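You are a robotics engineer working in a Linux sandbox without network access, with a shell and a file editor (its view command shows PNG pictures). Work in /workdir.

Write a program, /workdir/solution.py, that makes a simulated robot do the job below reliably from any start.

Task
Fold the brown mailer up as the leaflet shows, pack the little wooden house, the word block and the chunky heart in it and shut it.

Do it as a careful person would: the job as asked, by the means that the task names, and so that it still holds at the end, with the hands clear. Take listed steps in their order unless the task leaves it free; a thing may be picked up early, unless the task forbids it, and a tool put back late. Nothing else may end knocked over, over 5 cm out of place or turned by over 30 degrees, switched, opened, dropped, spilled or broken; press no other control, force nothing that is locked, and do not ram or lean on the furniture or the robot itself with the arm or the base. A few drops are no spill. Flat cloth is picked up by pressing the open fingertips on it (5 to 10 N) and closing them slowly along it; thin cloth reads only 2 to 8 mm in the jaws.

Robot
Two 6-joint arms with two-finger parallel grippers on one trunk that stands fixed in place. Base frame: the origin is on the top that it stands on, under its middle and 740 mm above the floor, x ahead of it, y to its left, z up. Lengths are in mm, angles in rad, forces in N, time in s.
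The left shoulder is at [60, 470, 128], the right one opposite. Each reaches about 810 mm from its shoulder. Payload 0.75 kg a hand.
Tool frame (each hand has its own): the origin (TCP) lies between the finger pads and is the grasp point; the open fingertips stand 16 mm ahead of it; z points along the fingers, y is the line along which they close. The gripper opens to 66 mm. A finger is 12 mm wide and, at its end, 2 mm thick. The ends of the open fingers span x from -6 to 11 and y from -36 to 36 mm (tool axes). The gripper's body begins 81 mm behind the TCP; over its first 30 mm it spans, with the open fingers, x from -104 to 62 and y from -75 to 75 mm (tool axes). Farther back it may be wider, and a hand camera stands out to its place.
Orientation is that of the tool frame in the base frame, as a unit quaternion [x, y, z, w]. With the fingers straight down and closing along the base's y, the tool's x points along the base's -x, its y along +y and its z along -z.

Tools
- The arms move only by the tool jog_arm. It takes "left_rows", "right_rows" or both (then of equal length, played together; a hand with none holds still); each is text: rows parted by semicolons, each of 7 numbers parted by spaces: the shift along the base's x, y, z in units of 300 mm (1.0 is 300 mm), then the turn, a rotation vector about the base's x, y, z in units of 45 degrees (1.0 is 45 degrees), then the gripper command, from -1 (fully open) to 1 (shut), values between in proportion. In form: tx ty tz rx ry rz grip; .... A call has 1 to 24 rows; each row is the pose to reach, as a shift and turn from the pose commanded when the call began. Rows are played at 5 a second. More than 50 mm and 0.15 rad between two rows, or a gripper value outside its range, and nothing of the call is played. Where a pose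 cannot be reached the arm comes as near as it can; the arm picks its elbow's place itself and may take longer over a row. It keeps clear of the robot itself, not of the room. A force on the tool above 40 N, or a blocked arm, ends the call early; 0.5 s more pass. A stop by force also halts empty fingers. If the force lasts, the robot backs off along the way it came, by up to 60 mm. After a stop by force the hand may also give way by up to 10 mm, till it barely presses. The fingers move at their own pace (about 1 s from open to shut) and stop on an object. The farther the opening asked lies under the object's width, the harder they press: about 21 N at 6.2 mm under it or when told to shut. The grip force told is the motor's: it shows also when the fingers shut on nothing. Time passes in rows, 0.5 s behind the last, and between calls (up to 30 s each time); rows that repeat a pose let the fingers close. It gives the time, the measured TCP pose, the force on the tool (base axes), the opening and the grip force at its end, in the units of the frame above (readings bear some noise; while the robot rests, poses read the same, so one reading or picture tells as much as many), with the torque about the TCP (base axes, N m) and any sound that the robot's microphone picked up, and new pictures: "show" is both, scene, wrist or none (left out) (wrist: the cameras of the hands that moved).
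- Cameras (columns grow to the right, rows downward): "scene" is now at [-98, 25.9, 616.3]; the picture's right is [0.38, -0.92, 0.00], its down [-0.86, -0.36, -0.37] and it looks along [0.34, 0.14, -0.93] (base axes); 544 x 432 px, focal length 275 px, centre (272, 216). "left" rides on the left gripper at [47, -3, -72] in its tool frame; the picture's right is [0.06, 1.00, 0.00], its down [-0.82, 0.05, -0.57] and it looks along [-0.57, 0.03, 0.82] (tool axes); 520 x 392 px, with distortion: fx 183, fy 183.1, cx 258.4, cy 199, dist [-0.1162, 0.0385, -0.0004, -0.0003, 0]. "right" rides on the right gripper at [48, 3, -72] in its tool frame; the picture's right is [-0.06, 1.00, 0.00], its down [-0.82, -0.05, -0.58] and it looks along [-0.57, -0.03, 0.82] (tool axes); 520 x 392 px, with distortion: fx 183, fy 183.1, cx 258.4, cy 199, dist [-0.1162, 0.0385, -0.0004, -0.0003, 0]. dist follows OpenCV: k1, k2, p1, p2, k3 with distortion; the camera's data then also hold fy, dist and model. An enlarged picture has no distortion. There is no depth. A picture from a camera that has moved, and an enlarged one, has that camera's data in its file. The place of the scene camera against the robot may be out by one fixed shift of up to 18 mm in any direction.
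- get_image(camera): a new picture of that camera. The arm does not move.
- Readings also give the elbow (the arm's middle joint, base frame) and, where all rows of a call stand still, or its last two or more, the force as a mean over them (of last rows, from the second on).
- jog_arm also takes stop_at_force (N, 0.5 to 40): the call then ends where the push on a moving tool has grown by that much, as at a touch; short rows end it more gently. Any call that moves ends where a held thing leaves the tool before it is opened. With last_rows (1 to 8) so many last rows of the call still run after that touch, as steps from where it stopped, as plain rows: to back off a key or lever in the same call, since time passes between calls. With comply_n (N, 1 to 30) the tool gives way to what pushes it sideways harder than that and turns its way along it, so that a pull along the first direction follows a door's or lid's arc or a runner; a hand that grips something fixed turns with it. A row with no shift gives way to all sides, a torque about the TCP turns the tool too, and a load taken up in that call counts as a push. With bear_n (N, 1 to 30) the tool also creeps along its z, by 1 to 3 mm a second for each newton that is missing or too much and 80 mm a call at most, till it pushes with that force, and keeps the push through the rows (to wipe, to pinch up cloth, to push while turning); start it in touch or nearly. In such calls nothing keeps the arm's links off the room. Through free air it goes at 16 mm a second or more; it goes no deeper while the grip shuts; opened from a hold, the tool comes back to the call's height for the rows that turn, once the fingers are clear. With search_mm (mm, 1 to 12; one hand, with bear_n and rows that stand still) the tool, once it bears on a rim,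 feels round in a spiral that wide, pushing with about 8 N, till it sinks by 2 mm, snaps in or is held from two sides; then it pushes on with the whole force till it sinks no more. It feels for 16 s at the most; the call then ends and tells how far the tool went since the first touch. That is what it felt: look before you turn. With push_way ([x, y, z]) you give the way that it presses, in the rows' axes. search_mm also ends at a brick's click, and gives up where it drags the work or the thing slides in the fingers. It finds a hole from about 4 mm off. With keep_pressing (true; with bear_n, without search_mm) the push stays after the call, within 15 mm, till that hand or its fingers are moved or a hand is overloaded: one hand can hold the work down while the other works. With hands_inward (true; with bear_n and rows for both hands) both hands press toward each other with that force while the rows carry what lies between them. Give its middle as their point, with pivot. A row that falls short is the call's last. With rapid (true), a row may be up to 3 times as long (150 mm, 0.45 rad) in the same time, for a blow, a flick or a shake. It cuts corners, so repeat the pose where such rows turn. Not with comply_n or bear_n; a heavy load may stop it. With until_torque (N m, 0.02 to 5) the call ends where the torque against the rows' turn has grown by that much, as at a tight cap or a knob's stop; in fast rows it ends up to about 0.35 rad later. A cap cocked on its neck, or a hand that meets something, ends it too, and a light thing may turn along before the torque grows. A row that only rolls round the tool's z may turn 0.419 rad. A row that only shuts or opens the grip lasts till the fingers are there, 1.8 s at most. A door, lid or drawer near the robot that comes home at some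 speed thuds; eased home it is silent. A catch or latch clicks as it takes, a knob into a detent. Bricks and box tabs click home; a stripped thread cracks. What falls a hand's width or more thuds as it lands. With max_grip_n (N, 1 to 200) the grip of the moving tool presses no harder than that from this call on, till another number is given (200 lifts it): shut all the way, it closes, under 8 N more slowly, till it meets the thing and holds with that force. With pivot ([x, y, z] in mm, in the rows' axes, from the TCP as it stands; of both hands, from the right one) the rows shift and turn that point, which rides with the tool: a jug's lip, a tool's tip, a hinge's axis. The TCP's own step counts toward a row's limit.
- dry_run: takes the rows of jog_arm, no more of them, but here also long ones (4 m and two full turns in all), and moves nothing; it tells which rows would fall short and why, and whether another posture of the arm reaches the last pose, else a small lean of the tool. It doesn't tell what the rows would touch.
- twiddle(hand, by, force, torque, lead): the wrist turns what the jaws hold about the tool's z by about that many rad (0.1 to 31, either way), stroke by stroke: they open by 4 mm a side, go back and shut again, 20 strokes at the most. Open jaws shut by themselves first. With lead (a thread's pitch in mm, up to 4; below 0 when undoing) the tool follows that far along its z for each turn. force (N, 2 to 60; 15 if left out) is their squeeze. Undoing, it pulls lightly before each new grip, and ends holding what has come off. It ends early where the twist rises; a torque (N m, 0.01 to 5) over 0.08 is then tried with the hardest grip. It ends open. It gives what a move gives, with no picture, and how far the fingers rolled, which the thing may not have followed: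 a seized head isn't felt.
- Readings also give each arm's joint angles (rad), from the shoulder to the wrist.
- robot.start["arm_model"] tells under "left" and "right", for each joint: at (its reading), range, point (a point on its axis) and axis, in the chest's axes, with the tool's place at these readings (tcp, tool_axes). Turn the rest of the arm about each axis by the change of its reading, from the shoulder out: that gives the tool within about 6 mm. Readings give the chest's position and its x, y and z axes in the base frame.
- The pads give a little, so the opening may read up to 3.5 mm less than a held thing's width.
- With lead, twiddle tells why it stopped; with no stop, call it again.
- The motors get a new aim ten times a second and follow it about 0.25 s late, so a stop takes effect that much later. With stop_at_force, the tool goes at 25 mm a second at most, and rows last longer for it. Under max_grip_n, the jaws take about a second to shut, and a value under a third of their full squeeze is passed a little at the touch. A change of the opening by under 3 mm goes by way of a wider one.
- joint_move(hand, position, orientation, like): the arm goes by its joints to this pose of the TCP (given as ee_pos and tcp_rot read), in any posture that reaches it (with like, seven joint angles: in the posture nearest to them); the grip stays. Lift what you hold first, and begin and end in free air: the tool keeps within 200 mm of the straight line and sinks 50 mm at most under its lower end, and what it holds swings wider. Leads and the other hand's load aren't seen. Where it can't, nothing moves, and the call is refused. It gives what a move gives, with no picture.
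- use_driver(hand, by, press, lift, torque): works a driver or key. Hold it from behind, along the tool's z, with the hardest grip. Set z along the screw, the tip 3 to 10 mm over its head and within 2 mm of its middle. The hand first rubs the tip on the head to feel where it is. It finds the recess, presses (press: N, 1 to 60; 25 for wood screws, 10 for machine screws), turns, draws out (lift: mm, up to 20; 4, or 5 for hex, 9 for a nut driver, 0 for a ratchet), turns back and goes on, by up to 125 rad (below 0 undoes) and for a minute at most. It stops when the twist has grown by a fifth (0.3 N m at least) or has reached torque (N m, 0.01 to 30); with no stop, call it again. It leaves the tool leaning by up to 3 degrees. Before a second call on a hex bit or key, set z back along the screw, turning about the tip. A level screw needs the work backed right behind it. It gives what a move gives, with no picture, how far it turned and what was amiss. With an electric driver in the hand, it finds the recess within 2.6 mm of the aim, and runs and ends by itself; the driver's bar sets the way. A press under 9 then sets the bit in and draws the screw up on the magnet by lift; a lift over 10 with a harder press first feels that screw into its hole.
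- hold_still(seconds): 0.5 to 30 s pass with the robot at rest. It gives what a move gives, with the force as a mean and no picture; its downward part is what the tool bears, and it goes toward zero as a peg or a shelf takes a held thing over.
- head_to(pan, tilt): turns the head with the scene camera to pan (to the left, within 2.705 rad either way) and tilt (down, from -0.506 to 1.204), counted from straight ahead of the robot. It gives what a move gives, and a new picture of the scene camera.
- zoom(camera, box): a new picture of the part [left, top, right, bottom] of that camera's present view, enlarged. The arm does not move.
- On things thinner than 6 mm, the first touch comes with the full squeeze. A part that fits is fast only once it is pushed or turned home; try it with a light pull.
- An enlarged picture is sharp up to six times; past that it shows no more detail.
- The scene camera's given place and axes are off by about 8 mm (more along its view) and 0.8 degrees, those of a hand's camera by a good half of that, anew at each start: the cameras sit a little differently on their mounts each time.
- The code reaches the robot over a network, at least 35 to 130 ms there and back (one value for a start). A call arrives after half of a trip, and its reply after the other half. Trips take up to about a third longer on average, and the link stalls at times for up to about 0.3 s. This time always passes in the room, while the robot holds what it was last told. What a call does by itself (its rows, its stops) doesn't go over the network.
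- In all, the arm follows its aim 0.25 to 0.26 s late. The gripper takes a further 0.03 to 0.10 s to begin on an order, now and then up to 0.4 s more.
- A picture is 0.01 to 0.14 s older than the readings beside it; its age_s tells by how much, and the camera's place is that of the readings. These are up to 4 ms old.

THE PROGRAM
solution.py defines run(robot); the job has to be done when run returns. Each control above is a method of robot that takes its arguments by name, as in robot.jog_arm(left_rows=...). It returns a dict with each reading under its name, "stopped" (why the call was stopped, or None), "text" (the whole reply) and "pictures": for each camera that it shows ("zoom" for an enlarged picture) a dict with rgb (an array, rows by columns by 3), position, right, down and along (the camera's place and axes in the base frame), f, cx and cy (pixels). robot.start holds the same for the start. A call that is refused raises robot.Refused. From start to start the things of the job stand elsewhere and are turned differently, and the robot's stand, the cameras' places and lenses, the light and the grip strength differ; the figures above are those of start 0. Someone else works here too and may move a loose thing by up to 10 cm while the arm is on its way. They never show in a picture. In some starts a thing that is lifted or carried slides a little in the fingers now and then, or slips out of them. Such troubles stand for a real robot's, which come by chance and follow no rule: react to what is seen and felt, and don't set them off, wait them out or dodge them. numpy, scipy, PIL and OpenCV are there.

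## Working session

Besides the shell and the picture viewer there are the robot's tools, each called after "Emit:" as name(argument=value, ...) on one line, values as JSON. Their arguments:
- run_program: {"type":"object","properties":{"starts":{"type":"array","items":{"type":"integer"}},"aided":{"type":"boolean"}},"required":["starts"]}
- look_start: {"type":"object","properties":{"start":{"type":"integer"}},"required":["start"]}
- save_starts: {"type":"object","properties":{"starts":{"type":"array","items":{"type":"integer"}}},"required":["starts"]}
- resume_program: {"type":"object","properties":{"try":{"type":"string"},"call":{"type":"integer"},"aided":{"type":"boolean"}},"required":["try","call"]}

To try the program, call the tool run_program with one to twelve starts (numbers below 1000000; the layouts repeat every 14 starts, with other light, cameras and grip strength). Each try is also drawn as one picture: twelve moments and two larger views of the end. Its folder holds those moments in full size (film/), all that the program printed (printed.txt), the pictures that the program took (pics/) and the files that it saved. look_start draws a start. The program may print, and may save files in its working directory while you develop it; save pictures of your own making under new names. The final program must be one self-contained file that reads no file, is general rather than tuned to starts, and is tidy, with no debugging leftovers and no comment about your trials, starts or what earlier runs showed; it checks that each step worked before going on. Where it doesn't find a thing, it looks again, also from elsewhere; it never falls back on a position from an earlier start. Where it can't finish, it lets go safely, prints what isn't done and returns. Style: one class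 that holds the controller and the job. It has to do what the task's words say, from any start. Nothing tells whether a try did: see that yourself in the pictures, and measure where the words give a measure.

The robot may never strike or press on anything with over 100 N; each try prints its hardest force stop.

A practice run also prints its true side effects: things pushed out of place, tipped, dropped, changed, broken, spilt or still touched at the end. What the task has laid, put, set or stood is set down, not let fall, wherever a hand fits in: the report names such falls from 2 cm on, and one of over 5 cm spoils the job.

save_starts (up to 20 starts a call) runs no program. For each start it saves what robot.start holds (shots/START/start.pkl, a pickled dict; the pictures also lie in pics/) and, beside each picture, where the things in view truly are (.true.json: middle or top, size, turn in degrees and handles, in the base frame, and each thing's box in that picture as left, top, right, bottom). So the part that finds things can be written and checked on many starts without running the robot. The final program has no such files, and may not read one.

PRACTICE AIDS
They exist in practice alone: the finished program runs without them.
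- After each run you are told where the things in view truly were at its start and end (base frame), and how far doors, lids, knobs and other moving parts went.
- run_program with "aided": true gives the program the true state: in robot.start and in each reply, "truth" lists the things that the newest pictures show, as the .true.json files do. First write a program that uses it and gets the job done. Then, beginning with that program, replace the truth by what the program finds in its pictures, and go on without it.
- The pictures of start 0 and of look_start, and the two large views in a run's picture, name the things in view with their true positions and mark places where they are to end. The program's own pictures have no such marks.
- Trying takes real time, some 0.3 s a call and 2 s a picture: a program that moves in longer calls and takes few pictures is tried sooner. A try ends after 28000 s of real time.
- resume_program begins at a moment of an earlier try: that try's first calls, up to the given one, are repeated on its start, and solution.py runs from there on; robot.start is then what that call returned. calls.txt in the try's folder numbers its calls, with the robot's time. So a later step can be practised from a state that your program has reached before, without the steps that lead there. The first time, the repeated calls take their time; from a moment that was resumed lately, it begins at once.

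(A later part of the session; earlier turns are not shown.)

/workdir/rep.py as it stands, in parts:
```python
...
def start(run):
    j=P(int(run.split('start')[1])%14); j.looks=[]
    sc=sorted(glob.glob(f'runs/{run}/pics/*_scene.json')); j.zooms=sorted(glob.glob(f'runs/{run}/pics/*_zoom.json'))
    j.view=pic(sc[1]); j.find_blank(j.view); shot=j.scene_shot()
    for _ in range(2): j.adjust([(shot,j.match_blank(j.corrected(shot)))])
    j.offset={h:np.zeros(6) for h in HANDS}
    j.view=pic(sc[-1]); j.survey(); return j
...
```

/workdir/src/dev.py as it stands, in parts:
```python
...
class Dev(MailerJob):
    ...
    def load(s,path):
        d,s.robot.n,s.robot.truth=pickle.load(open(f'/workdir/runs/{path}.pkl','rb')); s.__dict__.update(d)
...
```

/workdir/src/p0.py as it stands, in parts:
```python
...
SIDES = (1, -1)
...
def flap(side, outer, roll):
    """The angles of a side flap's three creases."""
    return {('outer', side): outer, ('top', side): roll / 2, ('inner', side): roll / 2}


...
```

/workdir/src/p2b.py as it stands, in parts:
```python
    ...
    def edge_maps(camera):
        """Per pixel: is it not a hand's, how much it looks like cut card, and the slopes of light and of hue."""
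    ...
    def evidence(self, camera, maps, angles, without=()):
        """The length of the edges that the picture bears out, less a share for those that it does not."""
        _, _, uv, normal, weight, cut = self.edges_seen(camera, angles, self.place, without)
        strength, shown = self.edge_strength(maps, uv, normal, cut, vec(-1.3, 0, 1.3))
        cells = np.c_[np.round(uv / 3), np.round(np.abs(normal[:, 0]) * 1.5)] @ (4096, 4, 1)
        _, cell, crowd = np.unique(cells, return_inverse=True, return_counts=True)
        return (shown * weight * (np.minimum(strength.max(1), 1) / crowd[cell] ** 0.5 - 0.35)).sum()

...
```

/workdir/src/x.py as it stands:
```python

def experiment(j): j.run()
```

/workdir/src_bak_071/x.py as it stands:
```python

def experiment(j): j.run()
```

```bash
cd /workdir; cat src/p3.py; cat src/p6.py
```

```text
    # Moves that the folds are made of

    def side_of(self, hand):
        """The side of the mailer that faces this hand's arm."""
        return HANDS[hand] if self.place[1, 0] > 0 else -HANDS[hand]

    def hands_from_tray(self):
        """The hand on the tray's side, and the other one."""
        return sorted(HANDS, key=lambda hand: -HANDS[hand] * self.tray_middle[1])

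    @staticmethod
    def other(hand):
        return next(h for h in HANDS if h != hand)

    def gaps(self, hand, poses, angles=None, beside=None, opening=None):
        """For each pose, the least gap between the hand's body and all that it might strike.

        The other hand is where it was sent, or on the path given as beside. With an opening, the fingers count too.
        """
        boxes = list(HAND_BOXES)
        if opening is not None:
            boxes += [((-wide, wide), sorted((way * opening / 2, way * (opening / 2 + thick))), (-far, -near))
                      for near, far, wide, thick in FINGER_PARTS for way in SIDES]
        middles, halves = np.mean(boxes, 2), np.diff(boxes)[..., 0] / 2
        corners = (middles[:, None] + halves[:, None] * list(itertools.product(SIDES, repeat=3))).reshape(-1, 3)
        body = np.concatenate([apply(pose, corners) for pose in poses])
        gaps = [body[:, 2], self.leaflet_gap(body), np.maximum(outside(self.tray, body), body[:, 2] - TRAY_TOP)]
        for name, frame in self.frames(angles).items():
            local = apply(np.linalg.inv(frame), body)
            aside = np.maximum(outside(PANELS[name]['figure'], local), 0)
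            gaps.append(np.hypot(aside, local[:, 2] - CARD / 2) - CARD / 2)
        gaps = np.min(gaps, 0).reshape(len(poses), -1).min(1)
        others = [apply(pose, HAND_RIM) for pose in beside or [self.goal(self.other(hand))]]
        points = np.vstack([self.folded(CARD_PANEL, CARD_POINT, angles), *others])
        for i, pose in enumerate(poses):
            local = apply(np.linalg.inv(pose), points)
            beyond = np.abs(local[np.abs(local - (-20, 0, -110)).max(1) < 160, None] - middles) - halves
            signed = np.linalg.norm(np.maximum(beyond, 0), axis=2) + np.minimum(beyond.max(2), 0)
            gaps[i] = min(gaps[i], signed.min(initial=50) - CARD / 2)
        return gaps

    def clearance(self, hand, path, angles=None, beside=None):
        """The least gap along a path. A list of angles tells the mailer's shape at each pose."""
        if isinstance(angles, list):
            return min(self.clearance(hand, [pose], shape, beside) for pose, shape in zip(path, angles))
        return self.gaps(hand, path[:1] + in_steps(path, 12), angles, beside).min()

    def easiest(self, hand, *paths, angles=None, beside=None, either_finger=True, until=None):
        """The first of the paths that is easy and clear enough, with either finger in the lead.

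        A hand that takes the mailer along has to clear it only until then, for so many poses.
        """
        options = [[pose @ turn(UP, half) for pose in path]
                   for path in paths for half in (0, np.pi)[:1 + either_finger]]
        costs = []
        for option in options:
            gap = self.clearance(hand, option[:until], angles, beside)
            cost = max(1 - gap / 25, 1 - gap / 8 if gap < 0 else 0)
            costs.append(max(cost, self.posture(hand, option)[0]) if cost < min(costs, default=2) else cost)
            if len(costs) % 2 == 0 and min(costs) < 0.6:
                break
        best = int(np.argmin(costs))
        self.demand(costs[best], f'the {hand} hand cannot reach its work')
        return options[best]

    def demand(self, cost, trouble):
        """Notes how hard a move is, and refuses one that is too hard."""
        self.hardest = max(self.hardest, cost)
        if cost > 1.8:
            raise Failed(trouble)

    def route(self, hand, near):
        """Between joint angles at the work and the parking place: those at which to turn from straight to swinging."""
        side, start = self.side_of(hand), self.forward(hand, near)[0]
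        shifts = [UP * max(10, 130 - start[2, 3]), UP * 20 - start[:3, 2] * 110]
        shifts += [self.way(side * x, y, z) for x, y, z in (
            (40, -40, 100), (110, 0, 90), (130, -50, 60), (130, 60, 70), (190, 0, 60), (60, -70, 130), (0, 0, 190))]
        choices = []
        for shift in shifts:
            straight = [shifted(start, shift * t) for t in np.linspace(0, 1, 9)]
            q = near
            for pose in straight:
                q = self.inverse(hand, pose, q)
            poses = straight + [self.forward(hand, joints)[0] for joints in np.linspace(q, self.relay(hand, q), 24)]
            leeway = [max(0, 30 - 0.5 * np.linalg.norm(pose[:3, 3] - start[:3, 3])) for pose in poses]
            gap = (self.gaps(hand, poses, opening=self.opening[hand]) + leeway).min()
            choices.append((max(self.strain(hand, straight, near) ** 2, 1 - gap / 40), q))
            if choices[-1][0] < 0.5:
                break
        return min(choices, key=lambda choice: choice[0])[1]

    def arrive(self, hand, path, opening):
        """Brings a hand from free air to the start of a path."""
        self.opening[hand] = opening
        self.busy.append(hand)
        try:
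            self.swing_to(hand, self.route(hand, self.posture(hand, path)[1]))
            self.move(hand, path[0])
            self.settle(hand)
        finally:
            self.trail[hand] = []
        self.trail[hand].append((path[0], opening))

    def leave(self, hand):
        """Takes a hand from its work and parks it."""
        q = self.route(hand, self.wanted[hand] + self.offset[hand])
        self.trail[hand] = []
        self.move(hand, self.forward(hand, q)[0], free=False)
        self.park(hand)

    def retrace(self, hand):
        """Takes a hand back the way that it came, and parks it."""
        trail, self.trail[hand] = self.trail[hand], []
        if trail:
            reached = np.argmin([distance(pose, self.goal(hand)) for pose, _ in trail])
            poses, openings = zip(*trail[max(reached - 1, 0)::-1])
            self.move(hand, list(poses), step=12, free=False, openings=openings)
        self.leave(hand)

    def press(self, hand, force, gap, sideways=0):
        """Lowers a hand across a small gap and has it bear on what is beneath."""
        self.move(hand, shifted(self.goal(hand), -UP * (gap + 2)), step=3, free=False, push=-UP * 2)
        self.bear({hand: sideways - UP * force})

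    def bear(self, pushes):
        """Makes hands that are in touch push with these forces."""
        aims = {}
        for hand, push in pushes.items():
            q = self.joints(hand)
            self.slack[hand] = np.clip(self.forward(hand, q)[1][:3].T @ push / JOINT_STIFFNESS / 0.004, -1, 1)
            aims[hand] = np.linspace(self.command(hand), self.command(hand, self.allow_for(hand, q, 0, push)), 4)[1:]
        self.follow(aims)

    def bear_along(self, hand, poses, push):
        """Leads a hand through poses while it keeps up a push, which holds the joints' play as it is."""
        aims = []
        for pose in poses:
            q = self.inverse(hand, pose, self.wanted[hand] + self.offset[hand]) - self.offset[hand]
            aims.append(self.command(hand, self.allow_for(hand, q, 0, push)))
        self.follow({hand: aims})

    def dwell(self, seconds=8):
        """Gives a crease the time to take its set."""
        self.reply = self.robot.hold_still(seconds=seconds)
        self.listen()

    def lean(self, side, yaw, pitch):
        """A way for the fingers to point: from one side of the mailer, or round from its back by yaw, and down."""
        yaw, pitch = np.radians([yaw, pitch])
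        return self.way(-side * math.cos(yaw) * math.cos(pitch), -math.sin(yaw) * math.cos(pitch), -math.sin(pitch))

    def leaning(self, point, side, yaw, pitch, roll):
        """The pose of a hand that leans so. Its fingers close along a level line, turned by roll."""
        way = self.lean(side, yaw, pitch)
        return tool(point, way, np.cross(UP, way)) @ turn(UP, side * math.radians(roll))

    def hold_down(self, hand, x, y, yaws=(5,), pitches=(58, 66, 75), force=13, **clear_of):
        """Presses the card on the table with the shut fingertips."""
        ways = [self.lean(self.side_of(hand), yaw, pitch) for yaw in yaws for pitch in pitches]
        paths = [[tool(self.at(x, y, z), way, closing) for z in (CARD + 8, 0)]
                 for way in ways for closing in (UP, np.cross(UP, way))]
        self.arrive(hand, self.easiest(hand, *paths, **clear_of), 0)
        self.press(hand, force, 8)

    @staticmethod
    def lower_finger(points, pointing, openings):
        """The poses that lead the lower finger's end through these points."""
        upward = unit(UP - pointing * pointing[2])
        return [tool(point + upward * opening / 2, pointing, upward)
                for point, opening in zip(points, np.broadcast_to(openings, len(points)))]

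    def overbend(self, hand, name, angle):
        """Pushes on until the finger has truly got to where it was sent, and keeps the wall there."""
        inward, target = self.frames({name: angle})[name][:3, 2], self.goal(hand)
        for _ in range(6):
            short = between(self.pose(hand), target)[:3] @ inward
            if short < 1 or np.linalg.norm(self.force(hand)) > 28:
                break
            self.move(hand, shifted(self.goal(hand), inward * min(short, 7)), step=2, free=False)
        self.dwell()

    def overbend_angle(self, name, usual):
        """How far a wall is to be pushed: farther, if the usual angle has left it short of upright."""
        return usual + (3 if 70 < self.highest[name] < 85 else 0)

    def front_ways(self, hand):
        """Ways for the fingers to point at the front wall from outside."""
        return [self.lean(self.side_of(hand), yaw, pitch) for yaw in (-90, -65, -45) for pitch in (50, 58, 66)]

    def overhang(self, place, *alongs):
        """How far the flat front wall stands out over the table's edge, at the least, at these points along it."""
        return -outside(self.void, apply(place, [(x, -109.7, 0) for x in alongs])).max()

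    def edge_places(self):
        """The place nearby, if any, at which the front wall stands out over the table's edge and has room to rise."""
        normals, offsets = self.void
        outward = -vec(*normals[np.argmax(normals @ self.place[:2, 3] - offsets)], 0)
        shift = 32 - self.overhang(self.place, -33, 33)
        place = shifted(self.place, outward * shift)
        gap = min(self.mast_gap(place, angle) for angle in (20, 90, 147))
        if shift < 220 and outward @ self.way(0, -1, 0) > 0.7 and gap > 15:
            yield place

    def crease_front(self, hand, force=22):
        """Straddles the flat front wall. One fingertip presses the floor, the other lifts the cut edge by friction."""
        self.demand(0 if self.overhang(self.place, 0) < -10 else 2, 'the front wall does not lie on the table')
        paths = []
        for along in self.side_of(hand) * vec(35, -35):
            grasp = tool(self.at(along, JAW / 2 - 113.2, 2), -UP, self.way(0, 1, 0))
            poses = [turn(self.way(-1, 0, 0), tilt, self.at(along, -52, 2)) @ grasp
                     for tilt in np.radians(range(-2, 27, 2))]
            paths.append([shifted(poses[0], UP * 8), *poses])
        path = self.easiest(hand, *paths)
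        self.arrive(hand, path, JAW)
        self.settle(hand, 1)
        self.press(hand, force, 8)
        try:
            self.limit_grip(hand, 0, 12)
            self.dwell(1)
            shift = self.goal(hand)[:3, 3] - path[1][:3, 3]
            for part in (path[2:10], path[10:13], path[13:]):
                self.bear_along(hand, [shifted(pose, shift) for pose in part], -UP * force)
                self.dwell(4)
                if self.width(hand) < 50:
                    break
                self.creased = True
            self.move(hand, shifted(self.goal(hand), UP * 14), free=False)
        finally:
            self.limit_grip(hand, JAW, 200)
        self.move(hand, shifted(self.goal(hand), UP * 20), free=False)
        self.leave(hand)

    def bend_front(self, hand):
        """Gets a finger under the front wall, which is creased or overhangs, and pushes it right over."""
        side, helper, angle = self.side_of(hand), self.other(hand), self.overbend_angle(FRONT_WALL, 147)
        now = self.angles[FRONT_WALL]
        entry = [(now, 67, 7), (now, 50, 5)]
        if now < 60 and self.overhang(self.place, side * 17, side * 33) > 23:
            entry = [(-5, 67, 7), (-5, 50, 5)]
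        elif now < 60:
            self.demand(0 if self.creased or now > 12 else 2, 'no finger gets under the front wall')
            entry = [(0, 67, -1), (0, 52, -1)]
        self.creased = False
        places = [*entry, *((a, 46, 0) for a in np.linspace(now if now > 60 else 40, angle, 8)),
                  *((a, 44, 0) for a in (130, 110, 90, 78)), (78, 50, 20)]
        points = [self.on_panel(FRONT_WALL, a, reach, side * 25, off) for a, reach, off in places]
        openings = [50] * 3 + [36] + [20] * 11
        path = self.easiest(hand, *(self.lower_finger(points, way, openings) for way in self.front_ways(hand)))
        self.hold_down(helper, 0, 26, yaws=(5, 20), beside=path)
        self.arrive(hand, path, openings[0])
        self.move(hand, path[1:10], step=7, free=False, openings=openings[1:10])
        self.overbend(hand, FRONT_WALL, angle)
        self.move(hand, path[10:], step=12, free=False)
        self.leave(hand)
        self.leave(helper)
        self.angles[FRONT_WALL] = 88

    def pinch_poses(self, side, x, lean, angle=93):
        """The hand above the front wall, with the wall between its fingers, and with the wall set to an angle."""
        lean, now = math.radians(lean), self.angles[FRONT_WALL]
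        pointing = vec(-side * math.sin(lean), math.cos(lean), 0)
        return [self.frames({FRONT_WALL: a})[FRONT_WALL] @ tool(vec(x, -52.5 - reach, CARD / 2), pointing, UP)
                for a, reach in ((now, 70), (now, 28), (angle, 28))]

    def take_hold(self, hand, path):
        self.arrive(hand, path, 40)
        self.move(hand, path[1], step=12)
        self.pinch[hand] = (36, 45)
        self.grip(hand, 0)

    def carrying(self, pose, places):
        """The poses of a hand that holds the mailer as it goes through these places."""
        return [place @ np.linalg.inv(self.place) @ pose for place in places]

    def let_go(self, hand):
        """Opens a pinch as wide, and draws the hand back as far, as was noted when it closed."""
        opening, length = self.pinch.pop(hand)
        self.grip(hand, opening)
        self.trail[hand] = [(self.goal(hand) @ rigid((0, 0, -length)), opening)]
        self.retrace(hand)

    def mast_gap(self, place, front=20):
        """How far from the mast the panels are that stand, with the front wall at least this high."""
< truncated lines 285-483 >
...hs = [[tool(point, way, self.way(*closing)) for point in points]
                 for way in ways for closing in ((1, 0, 0), (0, 1, 0))]
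        path = self.easiest(hand, *paths, angles={name: 90})
        self.arrive(hand, path, 0)
        self.move(hand, path[1:], step=6, free=False)
        self.dwell()
        self.move(hand, path[:5:-1] + [shifted(path[6], self.way(side * 30, 0, 10))], step=10, free=False)
        self.leave(hand)
        self.let_go(helper)
        self.angles[name] = 85

    def flap_point(self, side, outer, roll, reach, along, off=0):
        """A point on the face of the inner wall that began underneath, with the side flap rolled up so far."""
        name = ('inner', side)
        frame = self.frames({('outer', side): outer, ('top', side): roll / 2, name: roll / 2})[name]
        return apply(frame, PANELS[name]['crease'] + vec(side * reach, along, -CARD / 2 - off))

    def raise_side(self, hand):
        """One hand tilts the mailer, the other gets a finger under a side flap and curls it up."""
        side, helper = self.side_of(hand), self.other(hand)
        stages = ((22, 12), (35, 22), (50, 35), (65, 47), (80, 62), (90, 76), (90, 90))
        paths = []
        for yaw in (0, 20, 35, 50, -20):
            under = self.at(side * 190, 10, 16)
            points = [under + self.way(side * 40, 0, 0), under]
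            points += [self.flap_point(side, *stage, 34, -10) for stage in stages]
            ways = [self.lean(side, *angles) for angles in np.linspace((yaw, 38), (-12, 55), 9)]
            paths.append([self.lower_finger([point], way, 45)[0] for point, way in zip(points, ways)])
        path = self.easiest(hand, *paths)
        tilted = self.tilted(side, 7.5, 92 if self.angles['outer', -side] > 45 else 130)
        grasps = [self.pinch_poses(-side, -side * x, lean, 91)
                  for x, lean in ((30, 30), (30, 20), (30, 10), (15, 8), (40, -8))]
        grasp = self.easiest(helper, *(g + self.carrying(g[2], [tilted]) for g in grasps))
        self.take_hold(helper, grasp)
        self.move(helper, grasp[2:], step=6)
        self.arrive(hand, path, 45)
        self.move(hand, path[1], step=10)
        self.move(helper, grasp[2], step=6)
        self.press(helper, 10, 0)
        self.move(hand, path[2:], step=8, free=False)
        self.dwell()
        self.move(hand, path[:3:-1] + [shifted(path[4], self.way(side * 25, 0, 0))], step=10, free=False)
        self.angles.update(flap(side, 54, 50))
        self.leave(hand)
        self.let_go(helper)

    def lock_side(self, hand):
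        """One finger rolls the inner wall over and down, the other holds the outer wall up, and they pinch the two."""
        side, helper = self.side_of(hand), self.other(hand)
        outer, roll = self.angles['outer', side], self.angles['top', side] + self.angles['inner', side]
        pairs = []
        for angle, bend, off in ((outer, roll, 15), (outer, roll, 0), ((outer + 90) / 2, (roll + 70) / 2, 0)):
            upper = self.flap_point(side, angle, bend, 38, 0, off)
            pairs.append((upper + self.way(side * 39, 0, -36), upper))
        for bend, reach in ((70, 38), (90, 38), (110, 40), (125, 43), (140, 46), (156, 47), (180, 43)):
            upper = self.flap_point(side, 90, bend, reach, 0)
            pairs.append((self.at(side * 93, 0, min(42, upper[2])), upper))
        if self.locked(side):
            pairs[:9] = [(self.at(side * 100, 0, z), self.at(side * 62, 0, z)) for z in np.linspace(80, 24, 9)]
        openings = [np.linalg.norm(upper - lower) for lower, upper in pairs]
        poses = [tool((lower + upper) / 2, np.cross(upper - lower, self.way(0, side, 0)), upper - lower)
                 for lower, upper in pairs]
        paths = [[shifted(pose, self.way(0, along, 0), pose[:3, 1] * lean * np.sign(pose[:3, 0] @ self.way(0, 1, 0)))
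                  for pose, lean in zip(poses, np.radians(np.interp(range(10), (3, 7), leans)))]
                 for along, leans in ((-10, (38, 10)), (-10, (50, 10)), (-10, (25, 10)), (4, (50, 35)), (4, (0, 35)))]
        path = self.easiest(hand, *paths, angles={**flap(side, 90, 180), BACK_WALL: 90})
        if self.angles[BACK_WALL] < min(86, self.angles[FRONT_WALL]):
            self.hold_back(helper, 91)
        else:
            self.hold_front(helper, -side * 45, 90, beside=path)
        self.arrive(hand, path, openings[0])
        self.locking = side
        self.seated.discard(side)
        self.move(hand, path[1:4], step=4, free=False, openings=openings[1:4])
        self.work(hand, path[4:9], openings[4:9])
        for rise in (0, 3, 5):
            self.work(hand, [shifted(path[9], UP * rise)], [17])
            self.squeeze(hand, 5)
            if self.width(hand) < 10.5:
                break
        self.bear({hand: -UP * 9})
        self.squeeze(hand, 9.5)
        self.squeeze(hand, 14)
        self.angles.update(flap(side, 90, 180))
        self.retrace(hand)
        self.let_go(helper)

    def squeeze(self, hand, opening, start=None):
        """Moves the fingers slowly."""
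        widths = np.linspace(start or self.opening[hand], opening, 20)
        with contextlib.suppress(Failed):
            self.follow({hand: [self.command(hand, opening=width) for width in widths]})

    def seat_side(self, hand, force=20):
        """Presses the top of a side wall with the back of a finger, to drive its tabs home."""
        side = self.side_of(hand)
        paths = [[tool(self.at(side * 77, -8, 68), self.lean(side, yaw, pitch), UP)]
                 for yaw, pitch in ((-30, 48), (0, 48), (20, 48), (-45, 48))]
        self.seated.add(side)
        self.arrive(hand, self.easiest(hand, *paths), 0)
        self.locking = side
        self.press(hand, 8, 9)
        self.dwell(1)
        self.bear({hand: -UP * force})
        self.dwell(4)
        self.release_side(hand)

    def work(self, hand, path, openings):
        """Moves the hand and its fingers slowly, with a pause at each pose."""
        for pose, opening in zip(path, openings):
            self.move(hand, pose, step=4, free=False, openings=[opening])

    # The job

    def withdraw(self):
        """Frees the hands from whatever they were at, the last to come first, and parks them."""
        for hand in self.busy[::-1]:
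            for tried in range(4):
                if hand in self.busy:
                    if tried:
                        self.trail[hand] = [(self.goal(hand) @ rigid((0, 0, -30)), self.opening[hand])]
                    with contextlib.suppress(Failed):
                        (self.let_go if hand in self.pinch else self.retrace)(hand)

    def attempt(self, step, *arguments):
        try:
            step(*arguments)
        except Failed as reason:
            print(f'{step.__name__} broke off: {reason}')
            self.mishaps.append((step.__name__, arguments[0], self.place))
            self.withdraw()

    def leans_out(self, wall, step):
        """Whether a wall has yet to be pushed over. Once it has stood upright, a pinch sets it so again."""
        return self.angles[wall] < 70 or self.highest[wall] < 87 - 3 * self.tries[step]

    def box_steps(self):
        """What is left of the box, in the leaflet's order: each step, the hands for its tries and what it may bend."""
        angles, (near, far) = self.angles, self.hands_from_tray()
        either = (far, far, near, far, near)
        eared = {end: max(angles['ear', side, end] for side in SIDES) > 30 for end in (FRONT, BACK)}
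        closer = sorted(HANDS, key=lambda hand: np.linalg.norm(self.at(0, -200, 0) - self.model[hand]['point'][1]))
        flat = angles[FRONT_WALL] <= 12 and not self.creased
        if flat and (self.tries['bend_front'] > 1 or not list(self.edge_places())):
            yield self.crease_front, (closer[0], *closer) * 4, {FRONT_WALL: 20}
        if self.leans_out(FRONT_WALL, 'bend_front') and not eared[FRONT]:
            yield self.bend_front, (closer[0], *closer) * 2, {FRONT_WALL: 112}
        if angles[BACK_WALL] < 47:
            yield self.raise_back, either, {BACK_WALL: 112}
        if self.leans_out(BACK_WALL, 'bend_back') and not eared[BACK]:
            yield self.bend_back, either, {BACK_WALL: 112}
        for end, fold in ((BACK, self.fold_back_ear), (FRONT, self.fold_front_ear)):
            for hand in (near, far):
                side = self.side_of(hand)
                if angles['ear', side, end] < 68 and angles['outer', side] < 35:
                    yield fold, (hand,) * 5, {}
        for hand in (near, far):
            side = self.side_of(hand)
            if angles['outer', side] < 35:
                yield self.raise_side, (hand,) * 5, {('outer', side): 90}
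            elif not self.locked(side) or side in self.seated - self.latched and self.tries['lock_side', hand] < 4:
                yield self.lock_side, (hand,) * 6, {('outer', side): 90}
            elif side not in self.seated | self.latched:
                yield self.seat_side, (hand,) * 6, {('outer', side): 90}

    def lid_steps(self):
        """What is left of shutting the lid."""
        angles, (near, far) = self.angles, self.hands_from_tray()
        either = (far, far, near, far, near)
        shut = angles['lid'] + angles[BACK_WALL] - 90
        if shut < 65 or angles['tuck'] < 76:
            if angles['tuck'] < 48 or angles['lid'] > 28:
                yield self.crease_tuck, either, {'lid': 100, 'tuck': 125}
            for hand in (far, near):
                if angles['wing', self.side_of(hand)] < 83:
                    yield self.fold_wing, (hand,) * 4, {('wing', self.side_of(hand)): 115}
            yield self.tuck_in, either, {'lid': 100, 'tuck': 125}
        elif shut < 87 or not self.tries['press_lid']:
            yield self.press_lid, either, {'lid': 100}

    def rehearse(self, place, step, hand, *arguments):
        """How hard a step would be with the mailer at a place, and the more so where it has broken off before.

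        A copy of the controller goes through the step without the robot.
        """
        double = copy.deepcopy(self, {id(self.robot): None})
        double.place, double.hardest = place, 0
        double.follow = double.send = double.limit_grip = double.dwell = double.park = double.leave = lambda *_: None
        double.joints, double.route = double.wanted.get, lambda hand, near: near
        with contextlib.suppress(Failed):
            getattr(double, step.__name__)(hand, *arguments)
        mishaps = [where for *what, where in self.mishaps if what == [step.__name__, hand]]
        return double.hardest + sum(0.25 for where in mishaps if self.apart(where, place) < 25)

    def ablest(self, place, step, hands, *arguments):
        """The first hand for which a step is easy, or else the one for which it is least hard, and how hard it is."""
        costs = {}
        for hand in dict.fromkeys(hands):
            if min(costs.values(), default=np.inf) > EASY:
                costs[hand] = self.rehearse(place, step, hand, *arguments)
        return min(costs.items(), key=lambda choice: choice[1])

    def stations(self):
        """Places at which the mailer might be worked on, the likeliest first."""
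        here = vec(*self.place[:2, 3], math.degrees(heading(self.place)))
        usual, seen = self.usual_place(), []
        offsets = itertools.product((0, 30, -50, -100), range(-120, 121, 40), (0, 20, -20))
        if self.angles[FRONT_WALL] < 60:
            usual, offsets = here, itertools.product((0, 35, -35, -70), range(-80, 81, 40), (0,))
            seen.append(self.place)
            yield from (self.place, *self.edge_places())
        for offset in sorted(offsets, key=lambda offset: np.linalg.norm(np.divide(offset, (60, 50, 12)))):
            place = self.good_place(usual + offset)
            stay = self.apart(self.place, place) < 28 or len(seen) > 2 and abs(here[2] - usual[2]) < 55
            for choice in (self.place, place) if stay else (place,):
                if all(self.apart(choice, other) > 15 for other in seen):
                    seen.append(choice)
                    yield choice

    def arrange(self, step, hands, places):
        """What to do for a step: the step itself with one of the hands, or first a move to an easier place."""
        best, least = (step, hands[0]), np.inf
        move, wanted_gap = (self.drag_blank, 0) if self.angles[FRONT_WALL] < 60 else (self.move_mailer, 14)
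        for rank, place in enumerate(places):
            hand, cost = self.ablest(place, step, hands)
            choice, cost = (step, hand), max(cost, EASY + (wanted_gap - self.mast_gap(place)) / 15)
            if place is not self.place and cost < least:
                hand, effort = self.ablest(self.place, move, self.hands_from_tray()[::-1], place)
                choice, cost = (move, hand, place), max(cost, effort - 0.3)
            if cost + rank / 100 < least:
                best, least = choice, cost + rank / 100
            if least < EASY + rank / 100:
                break
        return best

    def work_through(self, steps):
        """Does the first step that is left and looks at what came of it, until none is left."""
        moves = 0
        while (task := next(steps(), None)):
            step, hands, changed = task
            key = step.__name__ if len(set(hands)) > 1 else (step.__name__, hands[0])
            before = (self.place, dict(self.angles))
            if self.tries[key] == len(hands):
                raise Failed(f'{step.__name__} did not succeed')
            places = itertools.islice(self.stations(), 30) if moves < 4 and self.angles['lid'] < 30 else [self.place]
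            action = self.arrange(step, hands[self.tries[key]:], places)
            self.attempt(*action)
            if action[0] == step:
                self.tries[key] += 1
                moves = 0
            else:
                moves, changed = moves + 1, {FRONT_WALL: 112} if self.angles[FRONT_WALL] > 60 else {}
            self.look(changed, before)
            self.highest |= self.angles

    def run(self):
        """Goes through the job. Where a stage cannot be done, the hands let go and what is left is told."""
        stages = {'find the mailer': self.calibrate,
                  'find the tray': self.survey,
                  'fold the box': lambda: self.work_through(self.box_steps),
                  'pack the things': self.pack_things,
                  'shut the lid': lambda: self.work_through(self.lid_steps)}
        for done, stage in enumerate(stages.values()):
            try:
                stage()
            except (Failed, self.robot.Refused, ValueError, cv2.error) as reason:
                self.withdraw()
                print(f'Stopped: {reason}. Not done: {", ".join(list(stages)[done:])}.')
                return
        doubt = '' if len(self.latched) == len(SIDES) else ' Not sure to be done: a side wall was not heard to latch.'
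        print('The mailer is folded, packed and shut.' + doubt)
```

```bash
cd /workdir; sed -n 280,420p src/p3.py; cat rep.py; cat t_.py; cat mk.sh fin.sh; grep -n "def locked" -A8 src/*.py; grep -n "def flap" -A6 src/p0.py
```

```text
        self.trail[hand] = [(self.goal(hand) @ rigid((0, 0, -length)), opening)]
        self.retrace(hand)

    def mast_gap(self, place, front=20):
        """How far from the mast the panels are that stand, with the front wall at least this high."""
        rim = self.folded(EDGE_PANEL, EDGE_POINT, {FRONT_WALL: max(self.angles[FRONT_WALL], front)}, place)
        return np.linalg.norm(rim[rim[:, 2] > 8, :2], axis=1).min() - MAST_RADIUS

    def room(self, place):
        """How far the mailer at a place is from the tray, the leaflet, the arms' bases and the mast."""
        rim = self.folded(EDGE_PANEL, EDGE_POINT, place=place)
        bases = [model['point'][0, :2] for model in self.model.values()]
        return vec(outside(self.tray, rim[rim[:, 2] < 30]).min(), self.leaflet_gap(rim).min(),
                   cdist(rim[:, :2], bases).min() - BASE_RADIUS, self.mast_gap(place))

    def demand_room(self, course):
        """On its way through these places, the mailer may not come much nearer to anything than at both ends."""
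        course = [self.place, *course]
        rooms = np.array([self.room(place) for place in course[:1] + in_steps(course, 12)])
        self.demand((np.minimum(rooms[[0, -1]].min(0), 12) - rooms).max() / 10, 'the mailer has no room to pass')

    def good_place(self, wish, passing=False, start=None):
        """The place nearest to a wished x, y and yaw at which the mailer has room to be worked on, or to pass."""
        support = [(0, 70, 0), *level(PANELS['floor']['outline']) * (0.5 if passing else 1)]
        leeway = (20, 30, 0.01 if passing or self.angles[FRONT_WALL] < 60 else 10)

        def place(x):
            return rigid((x[0], x[1], 0), UP * math.radians(x[2]))

        def costs(x):
            spare = np.r_[self.room(place(x)) - (22 if passing else 33, 5, 10, 25),
                          outside(self.void, apply(place(x), support)).min() - 5,
                          np.linalg.norm(apply(place(x), (0, -52, 0))) - 130]
            return np.r_[(x - wish) / leeway, np.minimum(spare, 0) / 3]

        return place(least_squares(costs, wish if start is None else np.r_[start[:2, 3], wish[2]]).x)

    def usual_place(self):
        return vec(215, -20 * np.sign(self.tray_middle[1]), -90)

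    def drag_blank(self, hand, place):
        """Presses both open fingertips on the flat mailer and draws it to a place, without a turn."""
        ways = [(self.way(x * lean, y * lean, -1), self.way(y, x, 0))
                for lean in (0, 0.4, -0.4) for x, y in ((1, 0), (0, 1))]
        grasps = [[tool(self.at(0, 20, z), way, closing) for z in (CARD + 8, CARD)] for way, closing in ways]
        self.demand_room([place])
        path = self.easiest(hand, *(grasp + self.carrying(grasp[1], [place]) for grasp in grasps))
        self.arrive(hand, path, JAW)
        self.press(hand, 10, 8)
        self.move(hand, self.carrying(self.goal(hand), [place]), step=4, free=False, push=-UP * 10)
        self.place = place
        self.move(hand, shifted(self.goal(hand), UP * 20), free=False)
        self.leave(hand)

    def move_mailer(self, hand, place):
        """Draws the mailer by a wall to a place. In a wide turn the lid swings away from the tray."""
        side, now, way = self.side_of(hand), heading(self.place), np.sign(self.tray_middle[1])
        change = way * ((way * (heading(place) - now) + 1.2) % (2 * np.pi) - 1.2)
        course = [self.place]
        for share in np.arange(1, 18) / 18 if abs(change) > 1.2 else ():
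            wish = np.r_[self.usual_place()[:2], math.degrees(now + change * share)]
            wish[:2] += (self.place[:2, 3] - wish[:2]) * max(0, 1 - 3 * share)
            course.append(self.good_place(wish, True, course[-1]))
        courses = [course[1:] + [place], course[1:12]][:1 + (abs(change) > 2.4)]
        self.demand_room(courses[0])
        grasps = [self.pinch_poses(side, x, lean) for x, lean in ((0, 0), (0, 20), (side * 45, 10))]
        if self.locked(side):
            grasps.append([tool(self.at(side * 84, -8, z), self.lean(side, -90, 65), self.way(1, 0, 0))
                           for z in (75, 35, 35)])
        paths = [grasp + self.carrying(grasp[2], course) for course in courses for grasp in grasps]
        path = self.easiest(hand, *paths, until=3)
        self.take_hold(hand, path)
        try:
            self.move(hand, [shifted(pose, UP * 2) for pose in path[2:]] + path[-1:], step=10)
        finally:
            place = self.goal(hand) @ np.linalg.inv(path[2]) @ self.place
            self.place = rigid((*place[:2, 3], 0), UP * heading(place))
        self.let_go(hand)

    def tilted(self, side, angle, fulcrum):
        """The mailer's place with one side raised."""
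        return self.place @ turn(vec(0, -side, 0), math.radians(angle), vec(-side * fulcrum, 0, 0))

    def raise_back(self, hand):
        """Gets a finger under the back wall and swings it up. If it lies flat, the other hand tilts the mailer."""
        side, helper, now = self.side_of(hand), self.other(hand), self.angles[BACK_WALL]
        pointing, flat = self.lean(side, 0, 28), now < 25
        entry = [(0, 165, -14), (0, 74, -10)] if flat else [(now, 165, 10), (now, 74, 6)]
        path = []
        for angle, along, off in entry + [(a, 74, 0) for a in np.linspace(15 if flat else now, 110, 8)]:
            inward = self.frames({BACK_WALL: angle})[BACK_WALL][:3, 2]
            inward = unit(inward - pointing * (pointing @ inward))
            point = self.on_panel(BACK_WALL, angle, 48, side * along, off)
            path.append(tool(point + inward * JAW / 2, pointing, inward))
        path = self.easiest(hand, path)
        if flat:
            grasps = [self.pinch_poses(-side, side * 20, lean) for lean in (25, 10)]
            grasp = self.easiest(helper, *(g + self.carrying(g[2], [self.tilted(side, 13, 130)]) for g in grasps))
            self.take_hold(helper, grasp)
            self.move(helper, grasp[2:], step=6)
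        self.arrive(hand, path, JAW)
        self.move(hand, path[1], step=10)
        if flat:
            self.move(helper, grasp[2], step=6)
            self.let_go(helper)
        self.hold_down(helper, 0, 4, yaws=(-90, -100, -70), pitches=(70, 74), force=17,
                       angles={BACK_WALL: 94}, beside=path)
        self.move(hand, path[2:], step=8, free=False)
        self.dwell()
        self.move(hand, path[:4:-1] + [shifted(path[5], self.way(side * 100, 0, 30))], step=10, free=False)
        self.leave(hand)
        self.angles[BACK_WALL] = 54
        self.leave(helper)

    def bend_back(self, hand):
        """Pushes the back wall right over, while the other hand holds a side flap, clear of the lid."""
        side, helper, now = self.side_of(hand), self.other(hand), self.angles[BACK_WALL]
        angle = self.overbend_angle(BACK_WALL, 142)
        paths = []
        for yaw in (50, 42, 30):
            arc = [tool(self.on_panel(BACK_WALL, a, 45, -side * 52),
                        self.lean(side, yaw, np.interp(a, (70, 130), (27, 55))), UP)
                   for a in np.linspace(max(now, 55), angle, 9)]
            paths.append([shifted(arc[0], self.way(side * x, 90, 5)) for x in np.linspace(170, 0, 12)] + arc)
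        path = self.easiest(hand, *paths, angles=[{}] * 12 + [{BACK_WALL: 135}] * 9)
        path = path[:1] + path[11:]
        self.hold_down(helper, -side * 134, -22, yaws=(0, -15), pitches=(46, 52, 58), force=20, angles={BACK_WALL: 120})
        self.arrive(hand, path, 0)
        self.move(hand, path[1])
        self.move(hand, path[2:], step=7, free=False)
        self.overbend(hand, BACK_WALL, angle)
        self.move(hand, path[:2:-1], step=12, free=False)
        self.move(hand, path[1::-1], free=False)
        self.leave(hand)
        self.leave(helper)
        self.angles[BACK_WALL] = 88

    def ear_point(self, name, angle, reach, height, off):
        """A point by an ear's outer face, with its wall all but upright."""
        wall = PANELS[name]['parent']
        point = PANELS[name]['crease'] + vec(name[1] * reach, wall[1] * (52.5 + height), -CARD / 2 - off)
"""rep.py RUN_startK [first last]: replays the box stage of an unaided run offline, with its real pictures"""
import glob,os,kin
from kin import *
def pic(f):
    d={k:(np.array(v) if isinstance(v,list) else v) for k,v in json.load(open(f)).items()}; d['rgb']=cv2.imread(f[:-4]+'png')[...,::-1].copy(); return d
class P(K):
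    def dwell(s,*a): pass
    def corrected(s,shot,*a):
        if shot is None: return
        return MailerJob.corrected(s,shot,*a)
    def scene_shot(s,*a):
        s.file=s.zooms.pop(0); return 'scene',pic(s.file),s.view
    def look(s,changed=None,before=None):
        guess=(s.place.copy(),dict(s.angles)); n=len(s.zooms)
        sh=MailerJob.look(s,changed,before)
        print(f"\n   {os.path.basename(s.file)[:3]} {sh:.2f} {s.place[:2,3].round()} {np.degrees(heading(s.place)):.0f}",fmt({k:v for k,v in s.angles.items() if abs(v-(before or guess)[1][k])>2.5 or k in (changed or ())},-1),'WIDE'*(n-len(s.zooms)>1),end=' ',flush=True)
        s.latched|={k for k in SIDES if s.locked(k) and s.angles['outer',k]>85}
        s.looks.append((int(os.path.basename(s.file)[:3]),s.corrected(('scene',pic(s.file),s.view)),s.place.copy(),dict(s.angles),guess,before,changed))
    def attempt(s,step,*a): print('->',step.__name__,a[0],end=''); super().attempt(step,*a)
    def __deepcopy__(s,memo):
        d=copy.copy(s); d.__dict__={k:(v if k in('looks','zooms','view') else copy.deepcopy(v,memo)) for k,v in s.__dict__.items()}; return d
def start(run):
    j=P(int(run.split('start')[1])%14); j.looks=[]
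    sc=sorted(glob.glob(f'runs/{run}/pics/*_scene.json')); j.zooms=sorted(glob.glob(f'runs/{run}/pics/*_zoom.json'))
    j.view=pic(sc[1]); j.find_blank(j.view); shot=j.scene_shot()
    for _ in range(2): j.adjust([(shot,j.match_blank(j.corrected(shot)))])
    j.offset={h:np.zeros(6) for h in HANDS}
    j.view=pic(sc[-1]); j.survey(); return j
if __name__=='__main__':
    j=start(sys.argv[1])
    try: j.work_through(j.box_steps)
    except (Failed,IndexError) as e: print('END',e)
    pickle.dump(j.looks,open(f'runs/{sys.argv[1]}/looks.pkl','wb'))
from rep import *
j=start('071_start205')
L=pickle.load(open('runs/071_start205/looks.pkl','rb'))
n,cam,P0,A,*_=[l for l in L if l[0]==126][0]; j.place,j.angles=P0,A
P1=[l for l in L if l[0]==142][0][4][0]
print('tray',np.round(j.tray[0],2).tolist(),j.tray[1].round())
o=MailerJob.demand_room
def dr(s,course):
    c=[s.place,*course]
    for p in c: print(p[:2,3].round(),round(np.degrees(heading(p))),s.room(p).round())
    o(s,course); print(s.hardest)
MailerJob.demand_room=dr
j.now='x'; j.hardest=0; j.move_mailer('right',P1)
#!/bin/bash
cd /workdir; cat src/p0.py src/p1.py src/p2.py src/p2b.py src/p2c.py src/p3.py src/p4.py src/p5.py src/p6.py src/dev.py src/x.py > solution.py; python3 -c "import solution"
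#!/bin/bash
cd /workdir; cat src/p0.py src/p1.py src/p2.py src/p2b.py src/p2c.py src/p3.py src/p4.py src/p5.py src/p6.py > solution.py; printf '\n\ndef run(robot):\n    MailerJob(robot).run()\n' >> solution.py; python3 -c "import solution"; awk 'length>120' solution.py; wc -l solution.py
src/p2.py:35:    def locked(self, side):
src/p2.py-36-        return self.angles['outer', side] > 78 and self.angles['top', side] + self.angles['inner', side] > 160
src/p2.py-37-
src/p2.py-38-    # Pictures
src/p2.py-39-
src/p2.py-40-    def corrected(self, shot, mount=None, offset=None):
src/p2.py-41-        """A picture's camera, freed of the errors of its mount and of the joints."""
src/p2.py-42-        name, picture, q = shot
src/p2.py-43-        mount = self.mount[name] if mount is None else mount
202:def flap(side, outer, roll):
203-    """The angles of a side flap's three creases."""
204-    return {('outer', side): outer, ('top', side): roll / 2, ('inner', side): roll / 2}
205-
206-
207-def contains(outline, points):
208-    """Which of the points lie in a polygon."""
```

```bash
cd /workdir; ./mk.sh; cat > t_flap.py <<'EOF'
from rep import *
for run,pics in (('071_start205',(374,)),('071_start207',(454,))):
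    j=start(run)
    L=pickle.load(open(f'runs/{run}/looks.pkl','rb'))
    print(run,[(l[0],[ (round(l[3]['outer',s]),round(l[3]['top',s]+l[3]['inner',s])) for s in SIDES]) for l in L if l[6] and any(k[0]=='outer' for k in l[6])])
    for n,cam,P,A,guess,before,changed in L:
        if n not in pics: continue
        side=[k[1] for k in changed if k[0]=='outer'][0]
        j.place,j.angles=P,dict(A); maps=j.edge_maps(cam)
        print(n,'side',side,'before',[round(before[1][k]) for k in flap(side,0,0)],'guess',[round(guess[1][k]) for k in flap(side,0,0)])
        rolls=range(0,181,12)
        print('    ',*[f'{r:4d}' for r in rolls])
        for a in (0,6,12,20,30,40,44,46,48,50,54,60,70,80,85,90):
            print(f'{a:4d}',*[f'{j.evidence(cam,maps,flap(side,a,r)):4.0f}' for r in rolls])
EOF
python3 t_flap.py
```

```text
071_start205 [(374, [(0, 3), (94, 4)]), (482, [(0, 2), (0, 3)]), (509, [(0, 4), (51, 40)]), (564, [(0, 4), (52, 118)]), (599, [(0, 5), (12, 116)]), (625, [(0, 5), (12, 116)]), (656, [(0, 4), (12, 117)])]
374 side -1 before [0, 1, 3] guess [54, 25, 25]
        0   12   24   36   48   60   72   84   96  108  120  132  144  156  168  180
   0  326  319  307  302  282  282  283  284  284  284  280  279  278  277  294  295
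   6  306  299  297  281  277  278  281  282  283  282  279  276  274  283  289  295
  12  282  279  283  266  267  268  270  271  272  271  271  269  268  280  276  283
  20  270  274  262  259  260  260  263  264  264  264  264  263  276  280  278  277
  30  271  258  255  256  257  260  260  260  260  260  260  275  278  272  270  273
  40  255  256  256  259  261  259  260  260  261  276  258  257  256  255  261  270
  44  255  256  257  260  260  259  260  259  260  258  239  248  246  250  256  269
  46  255  256  259  260  259  259  258  258  272  256  235  245  246  248  254  269
  48  254  255  259  260  258  259  257  257  270  249  234  244  240  246  251  269
  50  255  256  261  259  258  259  257  258  260  236  241  238  240  242  250  270
  54  255  260  259  258  258  259  257  269  248  228  233  238  240  242  250  270
  60  260  258  258  259  260  259  269  244  227  230  233  239  241  241  246  266
  70  258  261  260  261  260  254  228  227  230  228  231  238  242  244  247  263
  80  259  260  260  260  232  230  226  229  231  228  232  238  241  242  247  267
  85  259  261  270  236  231  228  230  236  233  234  240  243  243  245  245  257
  90  257  274  243  232  230  230  242  244  239  241  245  246  248  251  253  265
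071_start207 [(362, [(0, 5), (47, 47)]), (412, [(0, 5), (89, 179)]), (426, [(0, 5), (90, 179)]), (454, [(46, 179), (90, 179)]), (474, [(0, 186), (90, 179)]), (502, [(1, 183), (90, 179)]), (527, [(1, 182), (90, 179)]), (553, [(11, 175), (90, 179)])]
454 side 1 before [0, 3, 3] guess [54, 25, 25]
        0   12   24   36   48   60   72   84   96  108  120  132  144  156  168  180
   0  174  173  172  172  171  172  179  181  183  196  187  181  184  182  190  188
   6  173  173  173  172  173  174  178  181  184  183  180  180  183  185  192  189
  12  175  174  175  173  175  176  180  183  196  189  182  182  183  193  191  193
  20  176  176  175  176  177  179  186  192  187  183  186  187  196  199  204  199
  30  181  180  180  182  183  185  198  199  192  191  189  200  208  204  205  210
  40  186  186  188  190  192  206  206  197  193  200  192  197  190  192  200  218
  44  187  189  190  193  195  206  201  196  193  201  176  186  190  193  199  218
  46  188  189  191  194  197  203  200  195  196  194  170  187  188  194  199  219
  48  189  190  192  194  216  202  197  192  201  186  174  183  183  189  197  219
  50  190  191  193  196  224  198  195  192  198  172  183  181  182  185  197  216
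  54  191  193  195  203  201  192  192  200  177  168  175  181  177  177  188  208
  60  183  185  191  187  179  179  191  161  150  158  155  159  161  165  172  185
  70  184  197  177  176  175  170  144  143  148  150  152  158  155  160  166  182
  80  180  177  177  175  148  146  146  145  153  150  153  158  159  159  165  179
  85  175  176  184  151  147  144  142  146  150  149  156  159  159  159  163  173
  90  177  189  153  147  143  143  147  156  155  157  157  159  159  160  166  177
```

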